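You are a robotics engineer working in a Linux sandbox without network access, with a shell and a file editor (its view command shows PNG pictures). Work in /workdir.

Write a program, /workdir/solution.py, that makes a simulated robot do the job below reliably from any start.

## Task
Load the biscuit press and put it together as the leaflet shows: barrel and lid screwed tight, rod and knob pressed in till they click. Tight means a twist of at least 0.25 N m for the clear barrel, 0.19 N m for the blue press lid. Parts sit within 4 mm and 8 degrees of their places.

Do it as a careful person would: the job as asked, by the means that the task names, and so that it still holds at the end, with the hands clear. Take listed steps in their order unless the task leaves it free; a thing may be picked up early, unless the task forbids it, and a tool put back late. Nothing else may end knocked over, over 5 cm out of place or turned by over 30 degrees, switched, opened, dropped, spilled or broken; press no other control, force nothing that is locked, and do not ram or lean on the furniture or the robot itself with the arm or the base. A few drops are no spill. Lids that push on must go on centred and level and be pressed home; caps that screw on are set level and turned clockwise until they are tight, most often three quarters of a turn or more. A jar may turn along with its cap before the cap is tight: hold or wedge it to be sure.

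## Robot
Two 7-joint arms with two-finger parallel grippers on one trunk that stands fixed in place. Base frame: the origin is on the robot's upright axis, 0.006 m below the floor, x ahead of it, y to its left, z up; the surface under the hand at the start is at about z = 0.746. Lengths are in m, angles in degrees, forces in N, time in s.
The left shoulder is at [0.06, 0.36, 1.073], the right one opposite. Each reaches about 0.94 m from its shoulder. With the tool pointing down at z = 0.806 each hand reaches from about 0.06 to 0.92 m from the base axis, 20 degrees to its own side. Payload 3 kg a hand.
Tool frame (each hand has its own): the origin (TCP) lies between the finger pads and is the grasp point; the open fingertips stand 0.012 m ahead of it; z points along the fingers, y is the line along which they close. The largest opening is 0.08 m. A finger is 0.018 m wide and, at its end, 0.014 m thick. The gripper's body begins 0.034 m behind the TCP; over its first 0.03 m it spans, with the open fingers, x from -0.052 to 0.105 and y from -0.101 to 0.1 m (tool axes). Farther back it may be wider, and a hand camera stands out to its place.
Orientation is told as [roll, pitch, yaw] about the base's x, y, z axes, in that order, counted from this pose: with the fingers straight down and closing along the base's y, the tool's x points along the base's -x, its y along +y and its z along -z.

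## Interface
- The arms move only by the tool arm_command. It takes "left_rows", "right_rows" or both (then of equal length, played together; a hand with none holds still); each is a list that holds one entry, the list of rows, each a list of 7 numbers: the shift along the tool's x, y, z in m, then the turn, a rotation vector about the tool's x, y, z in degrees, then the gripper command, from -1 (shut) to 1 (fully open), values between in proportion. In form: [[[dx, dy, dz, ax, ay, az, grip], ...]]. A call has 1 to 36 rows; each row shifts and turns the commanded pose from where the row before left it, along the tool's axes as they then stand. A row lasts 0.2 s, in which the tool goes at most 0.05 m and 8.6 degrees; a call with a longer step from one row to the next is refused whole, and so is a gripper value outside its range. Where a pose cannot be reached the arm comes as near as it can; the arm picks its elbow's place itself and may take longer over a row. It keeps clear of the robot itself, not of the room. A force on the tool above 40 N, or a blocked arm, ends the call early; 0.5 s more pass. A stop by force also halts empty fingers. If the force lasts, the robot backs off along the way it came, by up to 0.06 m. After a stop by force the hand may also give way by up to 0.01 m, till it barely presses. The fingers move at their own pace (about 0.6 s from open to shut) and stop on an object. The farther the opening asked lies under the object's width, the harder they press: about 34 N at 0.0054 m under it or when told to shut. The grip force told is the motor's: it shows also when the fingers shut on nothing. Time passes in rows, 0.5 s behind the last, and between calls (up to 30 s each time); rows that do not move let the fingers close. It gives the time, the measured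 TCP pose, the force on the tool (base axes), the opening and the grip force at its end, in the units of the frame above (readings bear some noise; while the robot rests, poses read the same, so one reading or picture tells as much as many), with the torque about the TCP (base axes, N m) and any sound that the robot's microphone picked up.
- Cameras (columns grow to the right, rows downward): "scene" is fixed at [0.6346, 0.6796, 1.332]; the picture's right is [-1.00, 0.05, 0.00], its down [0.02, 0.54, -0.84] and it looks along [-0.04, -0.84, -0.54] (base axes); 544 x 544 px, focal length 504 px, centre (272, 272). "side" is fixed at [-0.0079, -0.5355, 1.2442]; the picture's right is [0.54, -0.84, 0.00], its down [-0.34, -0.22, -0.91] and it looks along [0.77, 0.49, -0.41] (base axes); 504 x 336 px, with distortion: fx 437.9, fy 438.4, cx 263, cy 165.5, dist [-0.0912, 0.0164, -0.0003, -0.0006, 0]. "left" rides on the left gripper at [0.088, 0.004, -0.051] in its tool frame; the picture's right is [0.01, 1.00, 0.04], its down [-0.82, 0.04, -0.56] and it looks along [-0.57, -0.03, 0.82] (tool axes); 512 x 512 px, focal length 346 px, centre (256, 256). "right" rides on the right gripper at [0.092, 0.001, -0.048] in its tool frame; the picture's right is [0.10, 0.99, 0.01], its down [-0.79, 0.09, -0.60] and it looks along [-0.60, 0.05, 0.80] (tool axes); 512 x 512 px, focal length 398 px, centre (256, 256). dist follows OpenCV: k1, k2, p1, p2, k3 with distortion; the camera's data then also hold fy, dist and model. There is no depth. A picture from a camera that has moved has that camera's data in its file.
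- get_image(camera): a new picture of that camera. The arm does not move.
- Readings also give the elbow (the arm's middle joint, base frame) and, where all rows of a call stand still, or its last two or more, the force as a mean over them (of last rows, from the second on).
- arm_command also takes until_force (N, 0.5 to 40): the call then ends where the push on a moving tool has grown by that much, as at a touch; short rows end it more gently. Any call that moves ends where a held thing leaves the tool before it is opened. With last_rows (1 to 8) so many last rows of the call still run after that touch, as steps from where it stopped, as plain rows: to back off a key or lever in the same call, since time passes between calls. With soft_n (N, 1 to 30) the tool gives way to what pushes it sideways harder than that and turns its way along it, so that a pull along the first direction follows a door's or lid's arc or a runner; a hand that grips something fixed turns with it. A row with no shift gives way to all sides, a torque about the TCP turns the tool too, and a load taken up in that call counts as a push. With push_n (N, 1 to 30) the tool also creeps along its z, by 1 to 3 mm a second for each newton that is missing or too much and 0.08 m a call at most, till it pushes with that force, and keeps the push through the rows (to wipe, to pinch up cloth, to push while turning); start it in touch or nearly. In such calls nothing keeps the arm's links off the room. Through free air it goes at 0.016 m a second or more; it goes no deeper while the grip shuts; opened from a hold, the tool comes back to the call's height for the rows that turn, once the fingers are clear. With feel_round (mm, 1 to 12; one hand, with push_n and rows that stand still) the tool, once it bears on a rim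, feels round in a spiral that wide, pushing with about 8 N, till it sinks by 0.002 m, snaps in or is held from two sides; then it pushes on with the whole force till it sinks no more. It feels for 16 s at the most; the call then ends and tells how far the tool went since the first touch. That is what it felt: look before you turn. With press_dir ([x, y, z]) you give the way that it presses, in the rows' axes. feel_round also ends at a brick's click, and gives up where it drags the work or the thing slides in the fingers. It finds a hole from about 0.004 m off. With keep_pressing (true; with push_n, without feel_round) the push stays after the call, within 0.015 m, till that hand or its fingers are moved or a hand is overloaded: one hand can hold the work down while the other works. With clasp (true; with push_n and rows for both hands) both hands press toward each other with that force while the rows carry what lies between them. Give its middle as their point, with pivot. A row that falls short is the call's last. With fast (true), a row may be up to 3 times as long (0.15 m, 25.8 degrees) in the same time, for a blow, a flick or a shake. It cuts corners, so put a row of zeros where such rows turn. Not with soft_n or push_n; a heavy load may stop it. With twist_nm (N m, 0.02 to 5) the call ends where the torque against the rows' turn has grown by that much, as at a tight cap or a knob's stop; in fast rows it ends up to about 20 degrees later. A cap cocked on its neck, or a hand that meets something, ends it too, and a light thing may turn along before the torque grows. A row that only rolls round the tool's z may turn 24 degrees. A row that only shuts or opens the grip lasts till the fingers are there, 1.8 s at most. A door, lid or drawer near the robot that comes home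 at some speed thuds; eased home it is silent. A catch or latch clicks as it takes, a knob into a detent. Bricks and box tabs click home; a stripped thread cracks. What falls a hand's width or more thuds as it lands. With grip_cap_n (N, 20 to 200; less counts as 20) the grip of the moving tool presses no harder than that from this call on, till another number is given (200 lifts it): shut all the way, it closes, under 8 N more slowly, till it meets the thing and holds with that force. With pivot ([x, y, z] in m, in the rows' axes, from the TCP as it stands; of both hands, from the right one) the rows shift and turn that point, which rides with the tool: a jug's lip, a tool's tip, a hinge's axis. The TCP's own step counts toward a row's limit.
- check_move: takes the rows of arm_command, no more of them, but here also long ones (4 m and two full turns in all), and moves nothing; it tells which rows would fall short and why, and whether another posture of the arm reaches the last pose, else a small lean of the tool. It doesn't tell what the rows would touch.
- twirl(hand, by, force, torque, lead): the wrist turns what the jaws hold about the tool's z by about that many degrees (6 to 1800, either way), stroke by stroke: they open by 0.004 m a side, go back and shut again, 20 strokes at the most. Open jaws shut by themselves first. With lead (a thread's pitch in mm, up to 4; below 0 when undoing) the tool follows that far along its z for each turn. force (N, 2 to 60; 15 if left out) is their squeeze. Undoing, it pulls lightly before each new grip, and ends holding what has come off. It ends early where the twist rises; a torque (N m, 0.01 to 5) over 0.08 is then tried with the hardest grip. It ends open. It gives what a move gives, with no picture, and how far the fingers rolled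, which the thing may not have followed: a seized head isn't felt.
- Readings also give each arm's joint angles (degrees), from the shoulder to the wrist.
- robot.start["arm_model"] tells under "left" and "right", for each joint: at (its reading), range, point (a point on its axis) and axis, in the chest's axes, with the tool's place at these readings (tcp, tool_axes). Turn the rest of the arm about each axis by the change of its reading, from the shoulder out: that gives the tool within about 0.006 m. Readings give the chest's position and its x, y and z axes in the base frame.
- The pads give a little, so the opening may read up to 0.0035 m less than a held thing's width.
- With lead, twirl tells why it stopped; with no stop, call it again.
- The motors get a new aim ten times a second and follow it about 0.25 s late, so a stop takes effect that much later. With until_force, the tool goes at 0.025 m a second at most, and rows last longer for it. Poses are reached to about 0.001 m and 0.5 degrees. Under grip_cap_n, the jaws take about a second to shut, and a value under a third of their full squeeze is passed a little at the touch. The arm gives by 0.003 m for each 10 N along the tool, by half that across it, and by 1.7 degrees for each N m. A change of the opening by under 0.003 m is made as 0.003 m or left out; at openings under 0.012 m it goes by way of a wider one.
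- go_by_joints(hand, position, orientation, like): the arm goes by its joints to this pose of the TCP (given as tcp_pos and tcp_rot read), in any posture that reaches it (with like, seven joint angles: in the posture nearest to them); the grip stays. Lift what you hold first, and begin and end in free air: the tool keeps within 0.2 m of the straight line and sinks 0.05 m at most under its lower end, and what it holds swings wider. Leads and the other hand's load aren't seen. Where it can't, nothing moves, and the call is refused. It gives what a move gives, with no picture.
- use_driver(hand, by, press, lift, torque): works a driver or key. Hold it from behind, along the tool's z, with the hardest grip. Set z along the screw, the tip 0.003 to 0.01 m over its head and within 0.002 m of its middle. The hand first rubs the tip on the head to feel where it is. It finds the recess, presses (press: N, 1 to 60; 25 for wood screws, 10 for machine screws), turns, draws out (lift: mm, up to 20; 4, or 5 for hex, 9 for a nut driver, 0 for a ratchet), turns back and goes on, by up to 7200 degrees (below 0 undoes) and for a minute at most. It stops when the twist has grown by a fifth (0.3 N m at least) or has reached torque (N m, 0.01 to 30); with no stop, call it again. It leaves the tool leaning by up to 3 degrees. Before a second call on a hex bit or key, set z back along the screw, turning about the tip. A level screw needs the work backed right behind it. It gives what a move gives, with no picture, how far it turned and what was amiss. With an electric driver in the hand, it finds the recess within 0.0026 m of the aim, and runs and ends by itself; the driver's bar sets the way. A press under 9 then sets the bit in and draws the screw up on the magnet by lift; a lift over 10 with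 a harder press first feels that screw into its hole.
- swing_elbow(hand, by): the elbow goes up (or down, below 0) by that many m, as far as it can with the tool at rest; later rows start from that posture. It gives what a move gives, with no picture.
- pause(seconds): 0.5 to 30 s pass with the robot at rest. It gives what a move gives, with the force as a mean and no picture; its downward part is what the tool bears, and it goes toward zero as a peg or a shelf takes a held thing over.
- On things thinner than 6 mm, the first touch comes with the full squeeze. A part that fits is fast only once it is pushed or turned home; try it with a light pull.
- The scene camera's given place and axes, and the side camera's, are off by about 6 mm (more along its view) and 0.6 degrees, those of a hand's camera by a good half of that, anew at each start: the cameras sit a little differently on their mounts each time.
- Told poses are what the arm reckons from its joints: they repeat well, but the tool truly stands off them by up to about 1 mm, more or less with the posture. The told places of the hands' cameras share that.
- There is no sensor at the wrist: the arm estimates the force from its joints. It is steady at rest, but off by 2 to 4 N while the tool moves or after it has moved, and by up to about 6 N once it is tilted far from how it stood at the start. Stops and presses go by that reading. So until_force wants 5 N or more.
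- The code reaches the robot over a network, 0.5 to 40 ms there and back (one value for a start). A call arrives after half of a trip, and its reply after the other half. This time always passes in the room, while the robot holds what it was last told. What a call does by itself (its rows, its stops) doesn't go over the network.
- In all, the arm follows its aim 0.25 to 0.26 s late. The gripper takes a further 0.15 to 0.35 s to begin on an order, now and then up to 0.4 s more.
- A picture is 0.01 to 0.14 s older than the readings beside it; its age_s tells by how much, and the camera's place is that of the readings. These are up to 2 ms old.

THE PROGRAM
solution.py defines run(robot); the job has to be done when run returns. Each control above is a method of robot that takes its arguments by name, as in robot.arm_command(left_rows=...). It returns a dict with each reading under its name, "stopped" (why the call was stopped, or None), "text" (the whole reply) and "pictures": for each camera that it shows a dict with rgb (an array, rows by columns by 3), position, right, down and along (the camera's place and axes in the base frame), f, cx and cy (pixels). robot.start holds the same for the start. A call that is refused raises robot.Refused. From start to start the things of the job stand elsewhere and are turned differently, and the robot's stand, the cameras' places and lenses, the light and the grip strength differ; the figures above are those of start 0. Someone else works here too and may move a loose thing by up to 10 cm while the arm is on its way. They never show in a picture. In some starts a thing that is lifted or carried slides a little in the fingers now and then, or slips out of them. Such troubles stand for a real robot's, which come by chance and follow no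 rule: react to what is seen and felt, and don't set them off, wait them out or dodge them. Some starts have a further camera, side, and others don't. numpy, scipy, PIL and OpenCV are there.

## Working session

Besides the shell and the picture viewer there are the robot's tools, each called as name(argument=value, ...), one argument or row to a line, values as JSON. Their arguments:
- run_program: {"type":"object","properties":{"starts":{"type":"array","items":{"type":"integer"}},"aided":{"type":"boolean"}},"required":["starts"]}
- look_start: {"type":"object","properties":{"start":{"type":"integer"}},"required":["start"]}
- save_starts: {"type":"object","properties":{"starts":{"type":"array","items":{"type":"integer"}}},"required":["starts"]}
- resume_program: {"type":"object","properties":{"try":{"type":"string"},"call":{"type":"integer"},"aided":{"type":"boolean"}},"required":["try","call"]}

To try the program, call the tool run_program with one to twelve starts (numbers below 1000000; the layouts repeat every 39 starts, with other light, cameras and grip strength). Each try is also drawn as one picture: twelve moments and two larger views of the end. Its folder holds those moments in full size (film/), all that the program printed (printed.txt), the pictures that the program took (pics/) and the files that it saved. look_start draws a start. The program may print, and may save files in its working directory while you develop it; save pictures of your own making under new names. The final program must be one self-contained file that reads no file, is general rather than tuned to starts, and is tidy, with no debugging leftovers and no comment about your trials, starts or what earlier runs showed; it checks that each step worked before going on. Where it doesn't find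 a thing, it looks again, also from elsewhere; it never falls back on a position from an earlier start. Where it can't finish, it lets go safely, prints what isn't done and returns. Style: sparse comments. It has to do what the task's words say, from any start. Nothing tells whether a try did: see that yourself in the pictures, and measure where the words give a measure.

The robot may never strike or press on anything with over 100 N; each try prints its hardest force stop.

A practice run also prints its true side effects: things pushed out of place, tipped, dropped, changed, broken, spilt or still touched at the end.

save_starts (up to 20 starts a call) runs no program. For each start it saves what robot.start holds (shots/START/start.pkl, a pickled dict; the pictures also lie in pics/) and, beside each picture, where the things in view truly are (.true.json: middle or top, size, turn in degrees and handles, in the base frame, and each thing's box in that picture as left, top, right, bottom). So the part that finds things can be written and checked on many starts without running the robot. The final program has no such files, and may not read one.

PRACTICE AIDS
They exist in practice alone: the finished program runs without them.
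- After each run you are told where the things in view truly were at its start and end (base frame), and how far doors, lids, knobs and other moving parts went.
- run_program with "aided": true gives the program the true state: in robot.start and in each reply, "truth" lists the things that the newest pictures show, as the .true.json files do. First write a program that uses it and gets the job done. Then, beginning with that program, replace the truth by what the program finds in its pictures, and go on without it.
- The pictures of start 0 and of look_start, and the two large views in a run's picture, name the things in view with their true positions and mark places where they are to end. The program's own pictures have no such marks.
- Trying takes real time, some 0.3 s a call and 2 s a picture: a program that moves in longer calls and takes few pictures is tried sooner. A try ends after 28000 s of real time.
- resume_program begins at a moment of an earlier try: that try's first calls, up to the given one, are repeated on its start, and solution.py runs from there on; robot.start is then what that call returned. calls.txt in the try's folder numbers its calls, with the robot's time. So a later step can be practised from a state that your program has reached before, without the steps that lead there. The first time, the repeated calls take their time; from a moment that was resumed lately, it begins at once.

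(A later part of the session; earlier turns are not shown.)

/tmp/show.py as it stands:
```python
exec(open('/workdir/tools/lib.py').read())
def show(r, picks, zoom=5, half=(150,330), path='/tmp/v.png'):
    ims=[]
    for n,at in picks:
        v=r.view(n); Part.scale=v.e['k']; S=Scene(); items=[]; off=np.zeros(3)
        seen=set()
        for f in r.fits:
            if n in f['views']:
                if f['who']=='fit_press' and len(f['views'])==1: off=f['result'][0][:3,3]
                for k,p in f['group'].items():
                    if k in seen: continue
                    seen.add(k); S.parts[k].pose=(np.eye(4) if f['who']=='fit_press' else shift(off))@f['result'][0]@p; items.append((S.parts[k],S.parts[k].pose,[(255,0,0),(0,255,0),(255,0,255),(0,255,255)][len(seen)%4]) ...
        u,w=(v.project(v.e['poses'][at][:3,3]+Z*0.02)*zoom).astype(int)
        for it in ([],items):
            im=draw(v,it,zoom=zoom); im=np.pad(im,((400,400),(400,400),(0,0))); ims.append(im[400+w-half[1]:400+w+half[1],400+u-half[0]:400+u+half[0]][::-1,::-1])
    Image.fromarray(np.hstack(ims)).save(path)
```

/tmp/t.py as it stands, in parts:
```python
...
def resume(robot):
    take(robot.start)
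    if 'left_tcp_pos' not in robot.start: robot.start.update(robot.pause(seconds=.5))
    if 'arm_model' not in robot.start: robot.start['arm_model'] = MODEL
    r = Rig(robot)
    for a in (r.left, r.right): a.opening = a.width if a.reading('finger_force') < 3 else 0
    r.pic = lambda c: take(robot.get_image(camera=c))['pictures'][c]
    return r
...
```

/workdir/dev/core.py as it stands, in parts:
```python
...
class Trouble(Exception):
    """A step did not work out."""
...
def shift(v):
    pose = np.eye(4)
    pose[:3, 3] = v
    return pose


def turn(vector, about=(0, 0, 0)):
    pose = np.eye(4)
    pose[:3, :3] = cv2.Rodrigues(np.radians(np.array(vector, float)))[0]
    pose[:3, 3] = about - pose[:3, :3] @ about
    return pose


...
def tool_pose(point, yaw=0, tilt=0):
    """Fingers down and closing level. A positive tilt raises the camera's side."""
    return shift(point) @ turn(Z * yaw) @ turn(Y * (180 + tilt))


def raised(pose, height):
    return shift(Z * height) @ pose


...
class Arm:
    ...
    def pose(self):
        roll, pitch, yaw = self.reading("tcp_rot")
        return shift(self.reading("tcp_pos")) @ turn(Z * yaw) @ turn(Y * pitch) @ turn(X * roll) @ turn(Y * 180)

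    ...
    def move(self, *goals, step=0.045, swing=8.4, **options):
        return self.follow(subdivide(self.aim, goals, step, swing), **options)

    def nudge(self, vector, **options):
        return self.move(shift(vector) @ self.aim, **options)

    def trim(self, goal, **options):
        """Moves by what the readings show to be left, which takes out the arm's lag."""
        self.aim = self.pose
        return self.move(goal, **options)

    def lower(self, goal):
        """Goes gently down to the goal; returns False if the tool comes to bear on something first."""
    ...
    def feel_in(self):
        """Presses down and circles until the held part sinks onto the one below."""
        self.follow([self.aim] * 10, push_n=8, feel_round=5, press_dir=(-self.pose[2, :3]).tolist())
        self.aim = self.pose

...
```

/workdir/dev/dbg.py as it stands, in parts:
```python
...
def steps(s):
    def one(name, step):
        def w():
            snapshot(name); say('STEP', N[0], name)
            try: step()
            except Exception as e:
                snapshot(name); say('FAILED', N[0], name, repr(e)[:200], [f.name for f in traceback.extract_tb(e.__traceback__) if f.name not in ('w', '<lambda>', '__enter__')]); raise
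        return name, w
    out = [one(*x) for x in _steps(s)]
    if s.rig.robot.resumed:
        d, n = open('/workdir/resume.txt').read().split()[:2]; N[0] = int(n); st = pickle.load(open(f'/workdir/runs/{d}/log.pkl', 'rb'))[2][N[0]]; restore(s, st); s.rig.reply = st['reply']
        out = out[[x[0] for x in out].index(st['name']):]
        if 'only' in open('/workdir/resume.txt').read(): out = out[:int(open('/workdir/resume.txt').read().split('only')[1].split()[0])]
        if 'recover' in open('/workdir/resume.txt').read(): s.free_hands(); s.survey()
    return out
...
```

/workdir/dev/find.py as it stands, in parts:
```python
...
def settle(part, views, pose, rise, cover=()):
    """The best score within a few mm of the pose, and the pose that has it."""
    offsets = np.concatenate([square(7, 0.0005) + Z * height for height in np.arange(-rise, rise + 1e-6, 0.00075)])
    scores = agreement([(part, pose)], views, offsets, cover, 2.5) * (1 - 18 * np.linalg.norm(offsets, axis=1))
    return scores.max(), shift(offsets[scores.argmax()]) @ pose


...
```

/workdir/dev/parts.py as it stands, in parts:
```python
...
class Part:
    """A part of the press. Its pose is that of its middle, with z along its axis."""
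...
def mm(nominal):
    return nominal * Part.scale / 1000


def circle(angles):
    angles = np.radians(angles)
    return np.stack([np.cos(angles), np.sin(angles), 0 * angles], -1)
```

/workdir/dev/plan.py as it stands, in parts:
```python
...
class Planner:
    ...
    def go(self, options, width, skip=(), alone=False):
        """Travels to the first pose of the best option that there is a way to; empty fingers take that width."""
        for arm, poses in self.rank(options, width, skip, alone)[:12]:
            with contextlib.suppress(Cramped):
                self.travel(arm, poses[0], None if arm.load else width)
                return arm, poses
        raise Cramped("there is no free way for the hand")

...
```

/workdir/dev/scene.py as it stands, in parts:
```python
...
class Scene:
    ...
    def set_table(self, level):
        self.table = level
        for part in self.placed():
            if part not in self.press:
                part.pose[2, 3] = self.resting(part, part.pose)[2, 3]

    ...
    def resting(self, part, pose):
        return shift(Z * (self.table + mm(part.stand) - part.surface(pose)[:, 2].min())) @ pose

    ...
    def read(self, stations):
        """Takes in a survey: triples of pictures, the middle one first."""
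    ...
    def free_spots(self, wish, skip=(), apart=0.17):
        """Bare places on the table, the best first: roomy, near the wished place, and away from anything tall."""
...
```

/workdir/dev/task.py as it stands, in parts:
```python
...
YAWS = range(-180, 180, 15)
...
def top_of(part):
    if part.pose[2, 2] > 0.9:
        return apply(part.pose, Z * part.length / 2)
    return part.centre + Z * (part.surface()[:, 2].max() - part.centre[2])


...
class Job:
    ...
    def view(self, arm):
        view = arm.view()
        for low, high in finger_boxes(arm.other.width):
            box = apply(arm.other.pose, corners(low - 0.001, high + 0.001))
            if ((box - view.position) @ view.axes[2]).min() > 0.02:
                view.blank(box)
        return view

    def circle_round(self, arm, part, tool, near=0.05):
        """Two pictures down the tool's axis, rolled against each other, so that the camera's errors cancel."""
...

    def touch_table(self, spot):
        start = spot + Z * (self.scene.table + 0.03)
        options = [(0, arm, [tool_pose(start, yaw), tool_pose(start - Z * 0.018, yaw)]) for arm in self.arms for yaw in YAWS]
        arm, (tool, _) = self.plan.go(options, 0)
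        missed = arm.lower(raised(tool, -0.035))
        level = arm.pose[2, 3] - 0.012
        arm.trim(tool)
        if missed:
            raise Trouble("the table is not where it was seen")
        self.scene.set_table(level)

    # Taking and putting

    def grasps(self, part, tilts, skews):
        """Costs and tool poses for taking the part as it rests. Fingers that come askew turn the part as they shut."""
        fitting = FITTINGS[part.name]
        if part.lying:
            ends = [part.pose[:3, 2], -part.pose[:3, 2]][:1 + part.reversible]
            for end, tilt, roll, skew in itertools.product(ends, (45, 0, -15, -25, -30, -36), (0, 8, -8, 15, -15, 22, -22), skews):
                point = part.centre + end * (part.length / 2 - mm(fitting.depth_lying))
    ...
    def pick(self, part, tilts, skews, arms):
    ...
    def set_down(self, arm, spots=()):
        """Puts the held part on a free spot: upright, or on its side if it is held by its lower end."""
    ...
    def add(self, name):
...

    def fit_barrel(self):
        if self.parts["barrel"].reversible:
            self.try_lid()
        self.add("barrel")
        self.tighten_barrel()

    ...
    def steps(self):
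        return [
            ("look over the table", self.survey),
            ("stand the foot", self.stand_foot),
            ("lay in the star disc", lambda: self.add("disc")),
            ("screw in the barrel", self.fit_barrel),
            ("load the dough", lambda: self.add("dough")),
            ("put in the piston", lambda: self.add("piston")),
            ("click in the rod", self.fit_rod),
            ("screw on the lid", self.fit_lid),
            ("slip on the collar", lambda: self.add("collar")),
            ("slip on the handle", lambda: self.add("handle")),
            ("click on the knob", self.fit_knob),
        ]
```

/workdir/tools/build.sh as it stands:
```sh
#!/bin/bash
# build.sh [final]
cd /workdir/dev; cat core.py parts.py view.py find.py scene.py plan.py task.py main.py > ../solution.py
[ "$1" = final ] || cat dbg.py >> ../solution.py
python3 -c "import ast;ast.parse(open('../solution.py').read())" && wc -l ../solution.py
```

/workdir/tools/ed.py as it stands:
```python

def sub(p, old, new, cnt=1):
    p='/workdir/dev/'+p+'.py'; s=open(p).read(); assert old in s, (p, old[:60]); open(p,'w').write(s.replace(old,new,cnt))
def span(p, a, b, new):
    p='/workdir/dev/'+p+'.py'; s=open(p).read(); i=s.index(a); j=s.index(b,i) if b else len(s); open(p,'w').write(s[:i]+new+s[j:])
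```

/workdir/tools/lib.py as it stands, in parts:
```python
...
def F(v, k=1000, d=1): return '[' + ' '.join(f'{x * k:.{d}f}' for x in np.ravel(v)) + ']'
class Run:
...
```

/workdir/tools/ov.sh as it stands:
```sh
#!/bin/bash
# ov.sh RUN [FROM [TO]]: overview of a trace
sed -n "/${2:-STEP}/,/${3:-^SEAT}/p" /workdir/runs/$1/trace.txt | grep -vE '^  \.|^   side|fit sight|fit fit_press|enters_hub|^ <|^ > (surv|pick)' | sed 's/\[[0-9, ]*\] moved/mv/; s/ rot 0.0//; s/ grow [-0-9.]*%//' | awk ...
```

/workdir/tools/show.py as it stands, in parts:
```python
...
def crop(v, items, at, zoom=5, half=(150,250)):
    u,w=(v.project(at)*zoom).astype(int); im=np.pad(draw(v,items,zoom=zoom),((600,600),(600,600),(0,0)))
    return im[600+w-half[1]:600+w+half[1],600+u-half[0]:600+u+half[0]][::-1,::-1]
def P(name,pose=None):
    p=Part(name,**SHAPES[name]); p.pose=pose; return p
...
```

```bash
cd /workdir && sed -n '/STEP 169/,/STEP 197/p' runs/047_start156/trace.txt | cut -c1-150 | tail -22; cat > /tmp/d.py <<'EOF'
exec(open('/workdir/tools/show.py').read())
r=Run('047_start156'); f=[f for f in r.fits if f['who']=='refined' and 'disc' in f['group']][0]
vs=[r.view(n) for n in f['views']]; Part.scale=vs[0].e['k']; print(vs[0].e['T']['disc'],vs[0].e['T']['foot'])
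d=P('disc',f['group']['disc'])
Image.fromarray(np.hstack([crop(v,[],d.centre,zoom=3,half=(220,220)) for v in vs])).save('/tmp/m.png')
EOF
python /tmp/d.py
```

```text
  . 171 go/travel l 12 214 [672.1 124.3 833.5] [0 0 -15] F [-0 -1 1] Tz -0.04 -0.09 w 79.9 0.0  
  . 174 locate/circle_round l 6 217 [673.1 125.0 833.8] [0 -0 -106] F [1 -0 -1] Tz -0.09 -0.12 w 79.9 0.1  
  fit locate disc [173, 176] moved [-1.9 -1.0 0.2] rot 0.0 err [-0.0 0.5 0.5] tilt 0 grow 0.3% score 0.86 0.89
  . 177 go/travel l 1 219 [670.8 126.6 805.6] [-0 -0 -105] F [-0 0 0] Tz -0.05 -0.04 w 64.1 0.2  
  . 178 reach/trim l 4 220 [673.1 126.8 787.5] [-0 -0 -105] F [1 1 1] Tz -0.07 -0.04 w 64.1 0.1  
  . 179 grip/jaws l 1 222 [673.2 126.6 787.5] [0 0 -105] F [1 0 2] Tz -0.31 -0.08 w 46.8 33.1  
  . 180 pick/nudge l 3 223 [672.6 126.3 816.8] [0 0 -105] F [1 -0 -1] Tz -0.11 -0.08 w 46.8 32.8  
  . 181 go/travel l 19 228 [481.0 1.3 811.2] [-0 0 -75] F [2 -0 1] Tz 0.15 -0.03 w 31.2 0.0 !! {'stopped': 'stopped in row 19 (left hand): the held th
  . 182 gripping/squeeze l 2 229 [480.9 1.4 811.7] [-0 0 -75] F [1 -0 1] Tz 0.15 -0.03 w 0.0 26.2  
  . 183 gripping/squeeze l 2 230 [480.9 1.4 811.7] [-0 0 -75] F [1 -0 0] Tz 0.14 -0.03 w 0.0 26.1  
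  . 184 gripping/squeeze l 2 231 [480.9 1.4 811.6] [-0 0 -75] F [2 -0 1] Tz 0.14 -0.03 w 0.0 25.6  
  . 185 gripping/squeeze l 2 232 [480.9 1.4 811.6] [-0 0 -75] F [2 -0 0] Tz 0.14 -0.04 w 0.0 25.3  
  . 186 gripping/squeeze l 2 232 [480.9 1.4 811.6] [-0 0 -75] F [2 -0 0] Tz 0.14 -0.02 w 0.0 25.8  
  . 187 gripping/squeeze l 2 233 [480.9 1.4 811.6] [-0 0 -75] F [2 -0 0] Tz 0.14 -0.03 w 0.0 25.6  
  . 188 gripping/squeeze l 2 234 [480.9 1.4 811.7] [-0 0 -75] F [2 -0 0] Tz 0.14 -0.03 w 0.0 25.9  
  . 189 gripping/squeeze l 2 235 [480.9 1.4 811.6] [-0 0 -75] F [1 -0 1] Tz 0.14 -0.03 w 0.0 25.8  
  . 190 gripping/squeeze l 2 236 [480.9 1.4 811.7] [-0 0 -75] F [2 -0 1] Tz 0.14 -0.04 w 0.0 25.4  
  . 191 park/travel l 18 240 [417.8 433.2 1086.3] [-0 25 0] F [2 1 2] Tz -0.1 0.02 w 0.0 25.6  
  . 192 go/travel l 18 245 [477.9 0.6 831.2] [0 0 -120] F [-0 -0 0] Tz 0.03 0.12 w 79.7 0.1  
  . 195 check/circle_round l 6 247 [478.1 1.6 831.0] [-0 0 -30] F [1 1 1] Tz -0.09 0.04 w 79.7 0.1  
  fit refined disc [194, 197] moved [0.4 -0.2 -1.6] rot 0.0 err [1.9 1.4 -7.2] tilt 30  score 0.54 0.49
STEP 197 screw in the barrel
{'name': 'star disc', 'centre': [0.482, 0.002, 0.768], 'size': [0.049, 0.049, 0.003], 'yaw': -66.0, 'tilt': 30, 'foot_top_z': [0.754, 0.782], 'call': 194} {'name': 'press foot', 'centre': [0.48, 0.001, 0.759], 'size': [0.059, 0.059, 0.026], 'yaw': 7.0, 'tilt': 0, 'foot_top_z': [0.746, 0.772], 'call': 194}
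```

View /tmp/m.png

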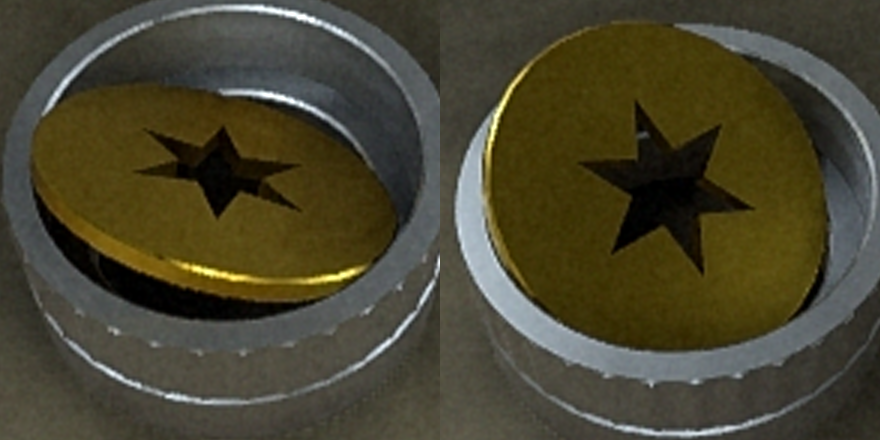

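```bash
cd /workdir && cat > /tmp/e.py <<'EOF'
exec(open('/workdir/tools/ed.py').read())
sub('task','''    def fit_barrel(self):
''','''    def fit_disc(self):
        self.add("disc")
        self.bed_disc()

    def bed_disc(self):
        """Feels with shut fingertips whether the disc lies flat, and rubs it down if it is cocked."""
        top = top_of(self.parts["disc"]) + Z * 0.012
        options = [(0, arm, [tool_pose(top + Z * 0.03, yaw), tool_pose(top, yaw)]) for arm in self.arms for yaw in YAWS]
        arm, (above, tool) = self.plan.go(options, 0, self.press)
        for _ in range(3):
            arm.lower(tool)
            cocked = arm.pose[2, 3] > top[2] + 0.002
            if not cocked:
                break
            arm.feel_in()
        arm.trim(above)
        if cocked:
            raise Trouble("the disc does not lie flat")

    def fit_barrel(self):
''')
sub('task','("lay in the star disc", lambda: self.add("disc"))','("lay in the star disc", self.fit_disc)')
sub('dbg',"        out = out[[x[0] for x in out].index(st['name']):]\n","        out = out[[x[0] for x in out].index(st['name']) - ('back' in open('/workdir/resume.txt').read()):]\n")
EOF
python /tmp/e.py && tools/build.sh; echo "047_start156 197 back only 1" > resume.txt
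```

```text
1928 ../solution.py
```

resume_program(
  try="047_start156",
  call=197,
  aided=true,
)

```text
start 156: the program ran to its end; ended at 790 s after 412 calls; force stops 0; side effects: none; picture: runs/048_start156/film.png
truly, at the start (base frame, m): press foot middle [0.837, -0.073, 0.759], turned 126.0 degrees; star disc middle [0.672, 0.126, 0.78], turned -92.0 degrees; chilled dough log middle [0.625, 0.199, 0.788], turned 14.0 degrees; white piston middle [0.602, -0.105, 0.761], turned -39.0 degrees; red dosing collar middle [0.576, -0.241, 0.756], turned 161.0 degrees; black cross handle middle [0.694, -0.328, 0.755], turned 127.0 degrees; clear barrel middle [0.809, 0.103, 0.771], turned -104.0 degrees; piston rod middle [0.67, 0.048, 0.798], turned 32.0 degrees; blue press lid middle [0.715, -0.112, 0.76], turned -169.0 degrees; blue end knob middle [0.785, 0.021, 0.756], turned -138.0 degrees; biscuit chimney middle [0.725, 0.382, 0.765], turned -118.0 degrees; parts holder middle [0.669, 0.089, 0.762], turned -89.0 degrees; biscuit fence middle [0.84, 0.236, 0.77], turned -88.0 degrees; biscuit fence middle [0.837, 0.332, 0.77], turned -88.0 degrees; red lollipop middle [0.899, 0.218, 0.785], turned -88.0 degrees; biscuit rack middle [0.868, 0.285, 0.755], turned -88.0 degrees
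truly, at the end (base frame, m): press foot middle [0.501, 0.003, 0.759], turned -34.0 degrees; star disc middle [0.504, 0.001, 0.767], turned -120.0 degrees; chilled dough log middle [0.625, 0.199, 0.788], turned 14.0 degrees; white piston middle [0.602, -0.105, 0.761], turned -39.0 degrees; red dosing collar middle [0.576, -0.241, 0.756], turned 161.0 degrees; black cross handle middle [0.694, -0.328, 0.755], turned 127.0 degrees; clear barrel middle [0.809, 0.103, 0.771], turned -104.0 degrees; piston rod middle [0.67, 0.048, 0.798], turned 32.0 degrees; blue press lid middle [0.715, -0.112, 0.76], turned -169.0 degrees; blue end knob middle [0.785, 0.021, 0.756], turned -138.0 degrees; biscuit chimney middle [0.725, 0.382, 0.765], turned -118.0 degrees
Could not lay in the star disc: the disc does not lie flat
Could not lay in the star disc: the disc does not lie flat
Could not lay in the star disc: the disc does not lie flat
Could not lay in the star disc: the disc does not lie flat
Not done: lay in the star disc
```

```bash
cd /workdir && sed -n '/STEP 197/,/FAILED/p' runs/048_start156/trace.txt | cut -c1-190 | head -24; grep "fit refined disc" runs/048_start156/trace.txt | cut -c1-140
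```

```text
STEP 197 lay in the star disc
  . 198 park/travel l 18 252 [419.2 432.3 1087.2] [-0 26 -0] F [0 1 2] Tz 0.15 0.07 w 79.7 0.1  
  . 199 go/travel l 18 257 [479.2 2.2 829.6] [-1 0 -120] F [-1 0 -0] Tz -0.03 -0.01 w 79.7 0.2  
  . 202 check/circle_round l 6 259 [479.2 2.9 829.4] [0 0 -30] F [1 -0 0] Tz 0.04 0.02 w 79.7 0.2  
  fit refined disc [201, 204] moved [0.2 0.4 -1.5] rot 0.0 err [1.7 1.5 -7.9] tilt 30  score 0.50 0.46
  . 205 go/travel l 1 261 [480.2 1.3 804.9] [0 0 -30] F [1 -0 0] Tz 0.08 -0.02 w 0.0 25.9  
  . 206 lower/trim l 16 264 [480.3 1.6 789.8] [0 0 -30] F [-0 -0 2] Tz 0.12 -0.01 w 0.0 25.8 !! {'stopped': 'stopped in row 10 (left hand):'} 
  . 207 lower/nudge l 3 265 [480.5 1.5 789.2] [0 -0 -30] F [-2 2 7] Tz 0.16 -0.02 w 0.0 25.9  
  . 208 lower/nudge l 1 266 [480.3 1.4 789.7] [0 0 -30] F [-0 -0 1] Tz 0.11 -0.02 w 0.0 25.4  
  . 209 bed_disc/feel_in l 10 275 [474.0 -2.2 781.8] [1 -1 -30] F [0 0 1] Tz 0.04 -0.06 w 0.0 26.1 !! {'stopped': 'stopped in row 10 (left hand): it sank and bears again, or is held from two
  . 210 lower/trim l 6 276 [474.0 -2.2 781.6] [1 -1 -30] F [0 -2 2] Tz 0.03 -0.11 w 0.0 25.6 !! {'stopped': 'stopped in row 3 (left hand): '} 
  . 211 lower/nudge l 3 278 [474.0 -2.2 780.8] [1 -1 -30] F [-2 -0 8] Tz 0.09 -0.11 w 0.0 25.6  
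  . 212 lower/nudge l 1 278 [474.0 -2.2 781.2] [1 -1 -30] F [-0 -2 2] Tz 0.04 -0.11 w 0.0 25.9  
  . 213 bed_disc/feel_in l 10 295 [469.7 1.3 778.2] [1 -1 -30] F [-1 -4 8] Tz -0.06 -0.13 w 0.0 25.8 !! {'the left tool went since the first touch': '[-0.0043, 0.0036, -0.0027]'} 
  . 214 lower/trim l 6 296 [469.8 1.5 778.8] [1 -0 -30] F [1 -1 2] Tz 0.03 -0.05 w 0.0 25.4 !! {'stopped': 'stopped in row 2 (left hand): '} 
  . 215 lower/nudge l 3 297 [470.2 1.2 778.4] [1 -1 -30] F [-1 0 7] Tz 0.06 -0.06 w 0.0 26.2  
  . 216 lower/nudge l 1 298 [470.1 1.1 778.8] [1 -0 -30] F [1 -2 1] Tz -0.02 -0.05 w 0.0 25.8  
  . 217 bed_disc/feel_in l 10 315 [465.7 4.9 778.0] [1 -1 -30] F [-1 -3 8] Tz 0.09 -0.06 w 0.0 25.9 !! {'the left tool went since the first touch': '[-0.0041, 0.0037, -0.0003]'} 
  . 218 bed_disc/trim l 1 316 [479.9 3.1 800.9] [0 0 -30] F [1 -1 -1] Tz -0.1 -0.02 w 0.0 26.1  
FAILED 218 lay in the star disc Trouble('the disc does not lie flat') ['fit_disc', 'bed_disc']
  fit refined disc [201, 204] moved [0.2 0.4 -1.5] rot 0.0 err [1.7 1.5 -7.9] tilt 30  score 0.50 0.46
  fit refined disc [330, 333] moved [-0.2 0.4 -0.3] rot 0.0 err [2.4 1.0 -5.2] tilt 37  score 0.46 0.48
  fit refined disc [461, 464] moved [0.3 -0.4 0.3] rot 0.0 err [1.3 0.2 -7.6] tilt 33  score 0.68 0.63
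  fit refined disc [590, 593] moved [0.1 0.2 0.2] rot 0.0 err [3.1 2.8 -4.8] tilt 28  score 0.36 0.23
```

```bash
cd /workdir && cat > /tmp/d.py <<'EOF'
exec(open('/workdir/tools/show.py').read())
for name in ['047_start156','048_start156','047_start150','047_start152','047_start153','047_start154','047_start155','042_start138','044_start143','044_start146','044_start147','044_start148','044_start149','046_start151']:
  r=Run(name)
  for f in [f for f in r.fits if f['who']=='refined' and 'disc' in f['group']]:
    vs=[r.view(n) for n in f['views']]; Part.scale=vs[0].e['k']; e=vs[0].e
    d=P('disc',e['poses']['disc']); foot=P('foot',e['poses']['foot']); t=time.time()
    flat=settle(d,vs,d.pose,0.0015,[foot])[0]
    found=[(settle(d,vs,shift(d.centre+0.002*circle(b)+Z*0.0065)@turn(circle(b-90)*tilt),0.0015,[foot])[0],b,tilt) for b in range(0,360,15) for tilt in (16,24,30,36)]
    print(name,e['T']['disc']['tilt'],'flat %.2f'%flat,'tilted %.2f %d %d'%max(found),F(np.array(e['T']['disc']['centre'])-e['T']['foot']['centre'],d=0),'%.0f s'%(time.time()-t))
EOF
python -W ignore /tmp/d.py
```

```text
047_start156 30 flat 0.34 tilted 0.71 15 24 [2 1 9] 1 s
048_start156 30 flat 0.33 tilted 0.72 15 24 [2 1 9] 1 s
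048_start156 37 flat 0.35 tilted 0.68 0 36 [4 0 9] 1 s
048_start156 33 flat 0.33 tilted 0.72 0 30 [4 0 9] 1 s
048_start156 28 flat 0.31 tilted 0.72 345 30 [3 -1 9] 1 s
047_start150 0 flat 0.54 tilted 0.53 300 24 [-1 -1 1] 1 s
047_start152 0 flat 0.63 tilted 0.70 225 16 [0 0 1] 1 s
047_start153 0 flat 0.72 tilted 0.67 60 16 [0 0 0] 1 s
047_start154 0 flat 0.64 tilted 0.69 225 16 [0 0 1] 1 s
047_start155 0 flat 0.69 tilted 0.70 120 16 [0 0 1] 1 s
042_start138 29 flat 0.47 tilted 0.64 210 30 [-2 -1 8] 0 s
044_start143 0 flat 0.68 tilted 0.67 45 16 [0 0 1] 1 s
044_start146 0 flat 0.70 tilted 0.68 75 16 [-1 0 1] 1 s
044_start147 0 flat 0.72 tilted 0.70 135 16 [0 0 1] 1 s
044_start148 0 flat 0.71 tilted 0.63 150 16 [0 0 1] 1 s
044_start149 0 flat 0.62 tilted 0.66 240 16 [-1 -1 1] 1 s
046_start151 0 flat 0.65 tilted 0.66 345 16 [0 0 1] 1 s
```

```bash
cd /workdir && cat > /tmp/e.py <<'EOF'
exec(open('/workdir/tools/ed.py').read())
span('task','    def fit_disc(self):','    def fit_barrel(self):','''    def fit_disc(self):
        self.add("disc")
        for _ in range(4):
            arm, above, missed = self.probe(top_of(self.parts["disc"]) + Z * 0.001)
            if missed or arm.pose[2, 3] < top_of(self.parts["disc"])[2] + 0.0145:
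                arm.trim(above)
                return
            arm.trim(above)
            self.uncock_disc(arm)
        raise Trouble("the disc does not lie flat")

    def uncock_disc(self, arm):
        """Strokes the raised edge down and inward."""
        disc = self.parts["disc"]
        views = self.circle_round(arm, disc, tool_pose(disc.centre, -30 * arm.sign), 0.07)
        bearing = max(YAWS, key=lambda side: settle(
            disc, views, shift(disc.centre + 0.002 * circle(side) + Z * 0.0065) @ turn(circle(side - 90) * 28), 0.0015, self.press)[0])
        rim = top_of(self.parts["foot"]) + Z * 0.013
        stroke = [rim + circle(bearing) * mm(out) + Z * up for out, up in ((29, 0.025), (29, 0.012), (25, 0), (15, 0))]
        arm, poses = self.plan.go([(0, arm, [tool_pose(point, bearing + half) for point in stroke]) for arm in self.arms for half in (0, 180)], 0, self.press)
        for pose in poses[1:]:
            arm.trim(pose, step=0.002, until_force=12)
        arm.nudge(Z * 0.03)

    def probe(self, point):
        """Lowers shut fingertips to the point."""
        options = [(0, arm, [tool_pose(point + Z * height, yaw) for height in (0.04, 0.02)]) for arm in self.arms for yaw in YAWS]
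        arm, (above, _) = self.plan.go(options, 0, self.press)
        return arm, above, arm.lower(raised(above, -0.028))

''')
EOF
python /tmp/e.py && tools/build.sh; echo "047_start156 197 back only 1" > resume.txt
```

```text
1939 ../solution.py
```

resume_program(
  try="047_start156",
  call=197,
  aided=true,
)

```text
start 156: the program ran to its end; ended at 911 s after 612 calls; force stops 0; side effects: none; picture: runs/049_start156/film.png
truly, at the start (base frame, m): press foot middle [0.837, -0.073, 0.759], turned 126.0 degrees; star disc middle [0.672, 0.126, 0.78], turned -92.0 degrees; chilled dough log middle [0.625, 0.199, 0.788], turned 14.0 degrees; white piston middle [0.602, -0.105, 0.761], turned -39.0 degrees; red dosing collar middle [0.576, -0.241, 0.756], turned 161.0 degrees; black cross handle middle [0.694, -0.328, 0.755], turned 127.0 degrees; clear barrel middle [0.809, 0.103, 0.771], turned -104.0 degrees; piston rod middle [0.67, 0.048, 0.798], turned 32.0 degrees; blue press lid middle [0.715, -0.112, 0.76], turned -169.0 degrees; blue end knob middle [0.785, 0.021, 0.756], turned -138.0 degrees; biscuit chimney middle [0.725, 0.382, 0.765], turned -118.0 degrees; parts holder middle [0.669, 0.089, 0.762], turned -89.0 degrees; biscuit fence middle [0.84, 0.236, 0.77], turned -88.0 degrees; biscuit fence middle [0.837, 0.332, 0.77], turned -88.0 degrees; red lollipop middle [0.899, 0.218, 0.785], turned -88.0 degrees; biscuit rack middle [0.868, 0.285, 0.755], turned -88.0 degrees
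truly, at the end (base frame, m): press foot middle [0.438, -0.004, 0.759], turned 33.0 degrees; star disc middle [0.439, -0.002, 0.767], turned -24.0 degrees; chilled dough log middle [0.625, 0.199, 0.788], turned 14.0 degrees; white piston middle [0.602, -0.105, 0.761], turned -39.0 degrees; red dosing collar middle [0.576, -0.241, 0.756], turned 161.0 degrees; black cross handle middle [0.694, -0.328, 0.755], turned 127.0 degrees; clear barrel middle [0.809, 0.103, 0.771], turned -104.0 degrees; piston rod middle [0.67, 0.048, 0.798], turned 32.0 degrees; blue press lid middle [0.715, -0.112, 0.76], turned -169.0 degrees; blue end knob middle [0.785, 0.021, 0.756], turned -138.0 degrees; biscuit chimney middle [0.725, 0.382, 0.765], turned -118.0 degrees
Could not lay in the star disc: the disc does not lie flat
Could not lay in the star disc: the disc does not lie flat
Could not lay in the star disc: the disc does not lie flat
Could not lay in the star disc: the disc does not lie flat
Not done: lay in the star disc
```

```bash
cd /workdir && sed -n '/STEP 197/,/FAILED/p' runs/049_start156/trace.txt | cut -c1-110 | head -34; grep -E "^SEAT" runs/049_start156/trace.txt | cut -c1-140
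```

```text
STEP 197 lay in the star disc
  . 198 park/travel l 18 252 [419.3 432.2 1087.0] [-0 26 -0] F [0 1 2] Tz 0.15 0.07 w 79.7 0.0  
  . 199 go/travel l 18 257 [478.8 3.3 829.7] [-0 0 -120] F [-0 -0 -0] Tz -0.03 -0.05 w 79.7 0.0  
  . 202 check/circle_round l 6 259 [479.7 3.0 829.5] [0 0 -30] F [1 -1 -1] Tz -0.01 -0.07 w 79.7 0.0  
  fit refined disc [201, 204] moved [-0.1 0.4 0.2] rot 0.0 err [1.5 1.5 -8.5] tilt 30  score 0.50 0.43
  . 205 go/travel l 1 262 [480.7 1.2 803.1] [0 -0 -30] F [1 -1 0] Tz 0.14 -0.08 w 0.0 26.0  
  . 206 lower/trim l 14 264 [480.2 1.5 789.7] [0 -0 -30] F [0 -0 2] Tz 0.21 -0.08 w 0.0 25.8 !! {'stopped': 's
  . 207 lower/nudge l 3 265 [480.3 1.6 789.2] [0 -0 -30] F [1 -0 7] Tz 0.21 -0.07 w 0.0 25.3  
  . 208 lower/nudge l 1 266 [479.9 1.8 789.6] [0 0 -30] F [0 0 2] Tz 0.12 -0.07 w 0.0 25.8  
  . 209 fit_disc/trim l 1 267 [480.2 1.7 803.2] [-0 0 -30] F [0 -1 -0] Tz 0.04 -0.07 w 0.0 26.2  
  . 210 go/travel l 12 270 [479.8 1.0 832.5] [0 0 -120] F [0 1 -1] Tz -0.33 -0.1 w 79.4 0.1  
  . 213 uncock_disc/circle_round l 6 272 [479.6 1.4 832.2] [-0 -0 -30] F [2 -0 0] Tz -0.13 -0.1 w 79.4 0.1  
  . 216 go/travel l 12 276 [506.7 16.2 810.5] [0 -0 30] F [-1 -1 1] Tz 0.07 -0.09 w 0.0 23.1  
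  . 217 uncock_disc/trim l 7 278 [505.4 17.2 798.0] [0 -0 30] F [0 -0 1] Tz 0.12 -0.08 w 0.0 23.2  
  . 218 uncock_disc/trim l 7 280 [504.9 15.6 793.6] [0 -0 30] F [0 -0 1] Tz 0.02 -0.15 w 0.0 23.4 !! {'stopped
  . 219 uncock_disc/trim l 8 282 [498.1 11.4 793.1] [-0 -0 30] F [-0 1 1] Tz 0.03 -0.14 w 0.0 22.9 !! {'stoppe
  . 220 uncock_disc/nudge l 1 283 [498.5 11.4 822.3] [-0 -0 30] F [1 -0 -2] Tz 0.04 -0.08 w 0.0 23.1  
  . 221 go/travel l 1 284 [480.2 1.9 803.9] [-0 -0 30] F [0 0 1] Tz -0.04 -0.06 w 0.0 23.9  
  . 222 lower/trim l 15 287 [480.1 1.3 788.8] [0 0 30] F [1 1 2] Tz -0.05 -0.05 w 0.0 23.1 !! {'stopped': 'sto
  . 223 lower/nudge l 3 288 [480.5 1.2 788.4] [-0 0 30] F [-1 3 8] Tz -0.03 -0.05 w 0.0 23.1  
  . 224 lower/nudge l 1 288 [479.7 1.7 788.6] [0 0 30] F [1 0 1] Tz -0.04 -0.05 w 0.0 23.4  
  . 225 fit_disc/trim l 1 289 [480.3 1.7 803.1] [0 0 30] F [0 -1 0] Tz -0.07 -0.05 w 0.0 23.4  
  . 226 go/travel l 18 294 [480.4 1.2 832.7] [0 0 -120] F [0 -0 0] Tz -0.14 -0.16 w 79.9 0.0  
  . 229 uncock_disc/circle_round l 6 296 [480.0 0.7 833.0] [-0 -0 -30] F [2 -2 -0] Tz 0.04 -0.15 w 79.9 0.0  
  . 232 go/travel l 6 299 [509.1 9.0 810.3] [-0 -0 16] F [1 0 1] Tz 0.04 -0.09 w 0.0 21.8  
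  . 233 uncock_disc/trim l 7 301 [508.9 10.7 797.2] [0 -0 15] F [1 -0 2] Tz 0.07 -0.06 w 0.0 22.1  
  . 234 uncock_disc/trim l 7 303 [505.9 8.3 786.4] [0 0 15] F [1 -1 0] Tz 0.13 -0.05 w 0.0 22.2  
  . 235 uncock_disc/trim l 6 304 [494.6 5.7 785.5] [-0 -0 15] F [1 0 1] Tz 0.03 -0.06 w 0.0 21.7  
  . 236 uncock_disc/nudge l 1 305 [494.6 5.7 815.9] [-0 -0 15] F [2 -1 -1] Tz -0.04 -0.06 w 0.0 21.7  
  . 237 go/travel l 1 306 [479.6 1.3 803.2] [-0 -0 15] F [1 0 1] Tz -0.01 -0.06 w 0.0 22.0  
  . 238 lower/trim l 14 308 [479.5 1.0 793.4] [-0 -0 15] F [0 0 0] Tz 0.06 -0.08 w 0.0 22.0 !! {'stopped': 'st
  . 239 lower/nudge l 3 309 [479.7 0.9 793.1] [-0 -0 15] F [-1 2 7] Tz 0.08 -0.08 w 0.0 21.5  
  . 240 lower/nudge l 1 310 [479.6 0.9 793.3] [-0 -0 15] F [0 -0 1] Tz 0.06 -0.08 w 0.0 21.6  
  . 241 fit_disc/trim l 1 311 [479.5 1.7 803.3] [0 0 15] F [1 0 -1] Tz -0.14 -0.02 w 0.0 21.3  
SEAT foot [0 0 -1] disc [1 2 6]29
```

```bash
cd /workdir && cat > /tmp/e.py <<'EOF'
exec(open('/workdir/tools/ed.py').read())
span('task','    def fit_disc(self):','    def fit_barrel(self):','''    def fit_disc(self):
        self.add("disc")
        top = top_of(self.parts["disc"])
        if self.feel_level(top, 0) > top[2] + 0.004:
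            self.tip_out_disc()
            raise Trouble("the disc lay askew in the foot")

    def tip_out_disc(self):
        """A cocked disc jams when it is pressed, so it is let out just over the table."""
        foot, disc = self.parts["foot"], self.parts["disc"]
        self.press.remove(disc)
        home, disc.pose = foot.centre * [1, 1, 0], None
        arm = self.pick(foot, (-20, -10, 0), (0,), self.arms)
        tilts = np.linspace(0, 105, 8) + np.degrees(np.arcsin(arm.pose[2, 0]))
        options = [(25 * rank + 1000 * height, arm, [tool_pose(spot + Z * (self.scene.table + height), yaw, tilt) for tilt in tilts])
                   for rank, spot in zip(range(3), self.scene.free_spots((0.48, 0.2 * arm.sign)))
                   for yaw in YAWS for height in (0.042, 0.06)]
        poses = self.plan.go(options, arm.width)[1]
        arm.move(*poses, swing=5)
        arm.move(*poses[::-1])
        disc.pose = self.scene.resting(disc, shift(foot.centre))
        self.set_down(arm, [home])

''')
span('task','    def touch_table(self, spot):','    # Taking and putting','''    def feel_level(self, point, beyond):
        """The height at which shut fingertips come to rest on their way down to the point and that far beyond it."""
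        options = [(0, arm, [tool_pose(point + Z * height, yaw) for height in (0.04, 0.012)]) for arm in self.arms for yaw in YAWS]
        arm, (above, tool) = self.plan.go(options, 0, self.press)
        arm.lower(raised(tool, -beyond))
        level = arm.pose[2, 3] - 0.012
        arm.trim(above)
        return level

    def touch_table(self, spot):
        level = self.feel_level(spot + Z * self.scene.table, 0.017)
        if level < self.scene.table - 0.015:
            raise Trouble("the table is not where it was seen")
        self.scene.set_table(level)

''')
EOF
python /tmp/e.py && tools/build.sh; echo "047_start156 197 back only 1" > resume.txt
```

```text
1936 ../solution.py
```

resume_program(
  try="047_start156",
  call=197,
  aided=true,
)

```text
start 156: the program ran to its end; ended at 649 s after 407 calls; force stops 1, the hardest at 68 N; side effects: none; picture: runs/050_start156/film.png
truly, at the start (base frame, m): press foot middle [0.837, -0.073, 0.759], turned 126.0 degrees; star disc middle [0.672, 0.126, 0.78], turned -92.0 degrees; chilled dough log middle [0.625, 0.199, 0.788], turned 14.0 degrees; white piston middle [0.602, -0.105, 0.761], turned -39.0 degrees; red dosing collar middle [0.576, -0.241, 0.756], turned 161.0 degrees; black cross handle middle [0.694, -0.328, 0.755], turned 127.0 degrees; clear barrel middle [0.809, 0.103, 0.771], turned -104.0 degrees; piston rod middle [0.67, 0.048, 0.798], turned 32.0 degrees; blue press lid middle [0.715, -0.112, 0.76], turned -169.0 degrees; blue end knob middle [0.785, 0.021, 0.756], turned -138.0 degrees; biscuit chimney middle [0.725, 0.382, 0.765], turned -118.0 degrees; parts holder middle [0.669, 0.089, 0.762], turned -89.0 degrees; biscuit fence middle [0.84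, 0.236, 0.77], turned -88.0 degrees; biscuit fence middle [0.837, 0.332, 0.77], turned -88.0 degrees; red lollipop middle [0.899, 0.218, 0.785], turned -88.0 degrees; biscuit rack middle [0.868, 0.285, 0.755], turned -88.0 degrees
truly, at the end (base frame, m): press foot middle [0.479, 0.002, 0.759], turned 6.0 degrees; star disc middle [0.436, 0.197, 0.748], turned -28.0 degrees; chilled dough log middle [0.625, 0.199, 0.788], turned 14.0 degrees; white piston middle [0.602, -0.105, 0.761], turned -39.0 degrees; red dosing collar middle [0.576, -0.241, 0.756], turned 161.0 degrees; black cross handle middle [0.694, -0.328, 0.755], turned 127.0 degrees; clear barrel middle [0.809, 0.103, 0.771], turned -104.0 degrees; piston rod middle [0.67, 0.048, 0.798], turned 32.0 degrees; blue press lid middle [0.715, -0.112, 0.76], turned -169.0 degrees; blue end knob middle [0.785, 0.021, 0.756], turned -138.0 degrees; biscuit chimney middle [0.725, 0.382, 0.765], turned -118.0 degrees
Could not lay in the star disc: the disc lay askew in the foot
Could not lay in the star disc: the disc slipped out of the fingers
Could not lay in the star disc: the fingers missed the disc
Could not lay in the star disc: the disc is not where it was seen
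Not done: lay in the star disc
```

```bash
cd /workdir && tools/ov.sh 050_start156 | head -40
```

```text
STEP 197 lay in the star disc
  fit refined disc mv [0.1 0.2 -0.7] err [1.6 1.3 -10.1] tilt 30  score 0.51 0.50
  fit locate foot mv [0.2 -0.1 -0.0] err [0.2 0.5 0.8] tilt 0 score 0.57 0.58
 > set_down 222 left 
FAILED 228 lay in the star disc Trouble('the disc lay askew in the foot') ['fit_disc']
   presence foot 0.70/1 disc 0.04/65 barrel 0.51/1 dough 0.76/1 piston 0.74/1 rod 0.37/1 lid 0.79/2 collar 0.69/4 handle 0.60/1 knob 0.70/1
   spot disc [460 138 748] z1.0 0 score 0.77 rival 0.31 err [1 2 0] tilt 0
   press err [3.2 0.3 0.9] score 0.73
STEP 337 lay in the star disc
  fit locate disc mv [-1.2 -0.7 0.3] err [-0.3 0.5 0.7] tilt 0 score 0.86 0.88
FAILED 355 lay in the star disc Slipped('the disc slipped out of the fingers') ['fit_disc', 'add', 'insert', 'present', 'go', 'travel', 'follow', 'check_load']
   presence foot 0.69/3 disc 0.12/19 barrel 0.52/1 dough 0.78/1 piston 0.70/1 rod 0.36/1 lid 0.79/2 collar 0.69/4 handle 0.60/1 knob 0.70/1
   spot disc [468 105 748] z1.0 0 score 0.75 rival 0.34 err [3 0 0] tilt 0
   press err [3.2 0.3 0.9] score 0.72
STEP 472 lay in the star disc
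  fit locate disc mv [-1.0 0.1 0.3] err [0.6 -0.4 0.7] tilt 0 score 0.85 0.88
FAILED 487 lay in the star disc Trouble('the fingers missed the disc') ['fit_disc', 'add', 'insert', 'take', 'pick']
   presence foot 0.70/3 disc 0.78/2 barrel 0.50/1 dough 0.76/1 piston 0.74/1 rod 0.39/1 lid 0.81/2 collar 0.71/4 handle 0.60/1 knob 0.69/1
   spot disc [468 105 748] z1.0 0 score 0.46 rival 0.29 err [3 -1 0] tilt 0
   press err [3.2 0.3 0.9] score 0.74
STEP 596 lay in the star disc
  fit locate disc mv [-6.9 -10.2 -0.0] err [23.3 -101.0 0.4] tilt 0 score 0.00 0.00
FAILED 602 lay in the star disc Trouble('the disc is not where it was seen') ['fit_disc', 'add', 'insert', 'take', 'pick', 'locate']
END t 648 k 1.0328 table 0.7470 cpu 76
SEAT foot [0 0 -1]
```

```bash
cd /workdir && sed -n '/STEP 337/,/FAILED 355/p;/STEP 472/,/FAILED 487/p' runs/050_start156/trace.txt | grep -v squeeze | cut -c1-150; grep -n "force" runs/050_start156/trace.txt | grep -v changed | cut -c1-220;  sed -n '/^  . 217/,/FAILED 228/p' runs/050_start156/trace.txt | cut -c1-130
```

```text
STEP 337 lay in the star disc
 > pick 337 disc   
  . 338 go/travel l 18 403 [460.7 137.8 799.3] [0 0 -120] F [2 0 1] Tz 0.09 0.06 w 79.7 0.1  
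  . 341 locate/circle_round l 6 405 [461.5 137.6 799.7] [0 0 -30] F [0 -1 0] Tz -0.01 0.08 w 79.7 0.0  
  fit locate disc [340, 343] moved [-1.2 -0.7 0.3] rot 0.0 err [-0.3 0.5 0.7] tilt 0 grow 0.1% score 0.86 0.88
  . 344 go/travel l 1 408 [458.3 136.8 774.1] [0 0 -30] F [1 -0 1] Tz 0.01 0.02 w 63.6 0.1  
  . 345 reach/trim l 3 409 [459.3 136.1 761.3] [0 0 -30] F [0 -0 1] Tz 0.01 0.0 w 63.6 0.0  
  . 346 lower/trim l 4 410 [458.2 136.8 758.9] [0 0 -30] F [2 -1 0] Tz -0.06 -0.02 w 63.6 0.1 !! {'stopped': 'stopped in row 4 (left hand): '} 
  . 347 lower/nudge l 3 411 [458.7 136.2 758.7] [0 0 -30] F [-0 -1 8] Tz -0.02 -0.02 w 63.6 0.0  
  . 348 lower/nudge l 1 412 [458.8 136.1 758.7] [0 0 -30] F [1 -1 1] Tz -0.04 -0.03 w 63.6 0.1  
  . 349 pick/nudge l 1 413 [458.8 136.1 759.7] [0 0 -30] F [1 -1 0] Tz -0.09 -0.02 w 63.6 0.0  
  . 350 grip/jaws l 1 414 [458.8 136.1 759.7] [0 0 -30] F [1 -1 0] Tz -0.09 -0.02 w 46.8 33.1  
  . 351 pick/nudge l 3 415 [458.5 136.9 790.1] [0 0 -30] F [2 -0 -2] Tz -0.16 -0.01 w 46.8 32.2  
  . 352 go/travel l 15 417 [467.5 85.2 815.3] [0 0 -48] F [-0 -0 -0] Tz -0.01 0.0 w 37.0 0.1 !! {'stopped': 'stopped in row 8 (left hand): the held th
FAILED 355 lay in the star disc Slipped('the disc slipped out of the fingers') ['fit_disc', 'add', 'insert', 'present', 'go', 'travel', 'follow', 'che
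STEP 472 lay in the star disc
 > pick 472 disc   
  . 473 go/travel l 18 531 [466.5 104.9 799.6] [-0 -0 -135] F [1 -0 0] Tz 0.03 0.0 w 79.9 0.2  
  . 476 locate/circle_round l 6 534 [466.5 105.1 799.4] [0 0 -45] F [0 -0 0] Tz 0.06 -0.04 w 79.9 0.0  
  fit locate disc [475, 478] moved [-1.0 0.1 0.3] rot 0.0 err [0.6 -0.4 0.7] tilt 0 grow 0.6% score 0.85 0.88
  . 479 go/travel l 1 536 [466.1 104.8 774.6] [0 0 -45] F [1 -1 0] Tz 0.01 0.03 w 64.1 0.0  
  . 480 reach/trim l 3 538 [465.1 104.0 760.0] [-0 0 -45] F [1 -1 1] Tz 0.07 0.03 w 64.1 0.1  
  . 481 lower/trim l 3 539 [465.3 104.8 758.9] [0 0 -45] F [1 -1 1] Tz 0.01 0.04 w 64.1 0.1 !! {'stopped': 'stopped in row 3 (left hand): '} 
  . 482 lower/nudge l 3 540 [465.6 104.8 758.8] [0 0 -45] F [-0 0 8] Tz 0.01 0.03 w 63.8 0.0  
  . 483 lower/nudge l 1 540 [465.6 104.9 758.8] [0 0 -45] F [0 -1 1] Tz 0.01 0.03 w 63.8 0.0  
  . 484 pick/nudge l 1 541 [465.6 105.0 759.6] [0 0 -45] F [1 -1 1] Tz -0.05 0.04 w 64.1 0.0  
  . 485 grip/jaws l 1 542 [466.8 104.1 763.0] [-0 -0 -45] F [1 -1 1] Tz -0.07 0.05 w 29.3 0.0 !! {'stopped': 'stopped in row 1 (left hand): the force 
  . 486 pick/jaws l 1 544 [466.6 104.2 762.5] [-0 -0 -45] F [1 -0 0] Tz 0.02 0.05 w 63.6 0.0  
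  . 487 take/pick l 1 544 [464.8 104.0 774.4] [-0 -0 -45] F [1 0 -1] Tz -0.2 0.07 w 63.6 0.1  
 < pick 487 TROUBLE the fingers missed the disc
FAILED 487 lay in the star disc Trouble('the fingers missed the disc') ['fit_disc', 'add', 'insert', 'take', 'pick']
149:  . 485 grip/jaws l 1 542 [466.8 104.1 763.0] [-0 -0 -45] F [1 -1 1] Tz -0.07 0.05 w 29.3 0.0 !! {'stopped': 'stopped in row 1 (left hand): the force on the tool passed its limit at 68 '} 
  . 217 reach/trim l 7 275 [480.9 2.5 765.4] [0 -20 -105] F [-1 1 2] Tz 0.24 -0.07 w 75.4 0.1  
  . 218 grip/jaws l 1 277 [480.9 2.5 765.4] [0 -20 -105] F [-1 1 2] Tz 0.24 -0.07 w 58.8 32.8  
  . 219 pick/nudge l 3 278 [481.0 1.9 795.2] [0 -20 -105] F [0 1 -2] Tz -0.19 -0.09 w 58.8 32.9  
  . 220 go/travel l 10 281 [472.9 200.3 807.5] [0 -20 -91] F [1 2 -1] Tz -0.03 -0.15 w 58.8 33.1  
  . 221 fit_disc/tip_out_disc l 22 286 [472.5 200.5 808.3] [0 85 -90] F [0 -3 -1] Tz 0.06 -0.14 w 58.8 32.6  
  . 222 fit_disc/tip_out_disc l 15 290 [473.2 200.4 808.5] [0 -20 -90] F [-1 2 -0] Tz 0.0 -0.1 w 58.8 32.8  
 > set_down 222 left 
  . 223 go/travel l 10 293 [479.8 2.4 794.8] [-0 -20 -105] F [0 1 -1] Tz 0.02 -0.08 w 58.8 33.2  
  . 224 lower/trim l 16 296 [480.7 3.0 765.1] [0 -20 -105] F [1 -0 2] Tz 0.11 -0.1 w 58.8 32.9 !! {'stopped': 'stopped in row 16 (
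  . 225 lower/nudge l 3 298 [480.6 3.2 765.1] [0 -20 -105] F [2 -2 6] Tz 0.08 -0.09 w 58.8 33.0  
  . 226 lower/nudge l 1 298 [480.0 3.4 765.6] [-0 -20 -105] F [1 -1 1] Tz 0.07 -0.09 w 58.8 33.2  
  . 227 release/jaws l 1 299 [480.1 3.3 765.7] [0 -20 -105] F [1 -1 2] Tz 0.05 -0.09 w 72.7 0.0  
  . 228 release/nudge l 3 301 [480.0 3.2 805.0] [0 -20 -105] F [0 0 2] Tz -0.25 -0.08 w 72.7 0.1  
FAILED 228 lay in the star disc Trouble('the disc lay askew in the foot') ['fit_disc']
```

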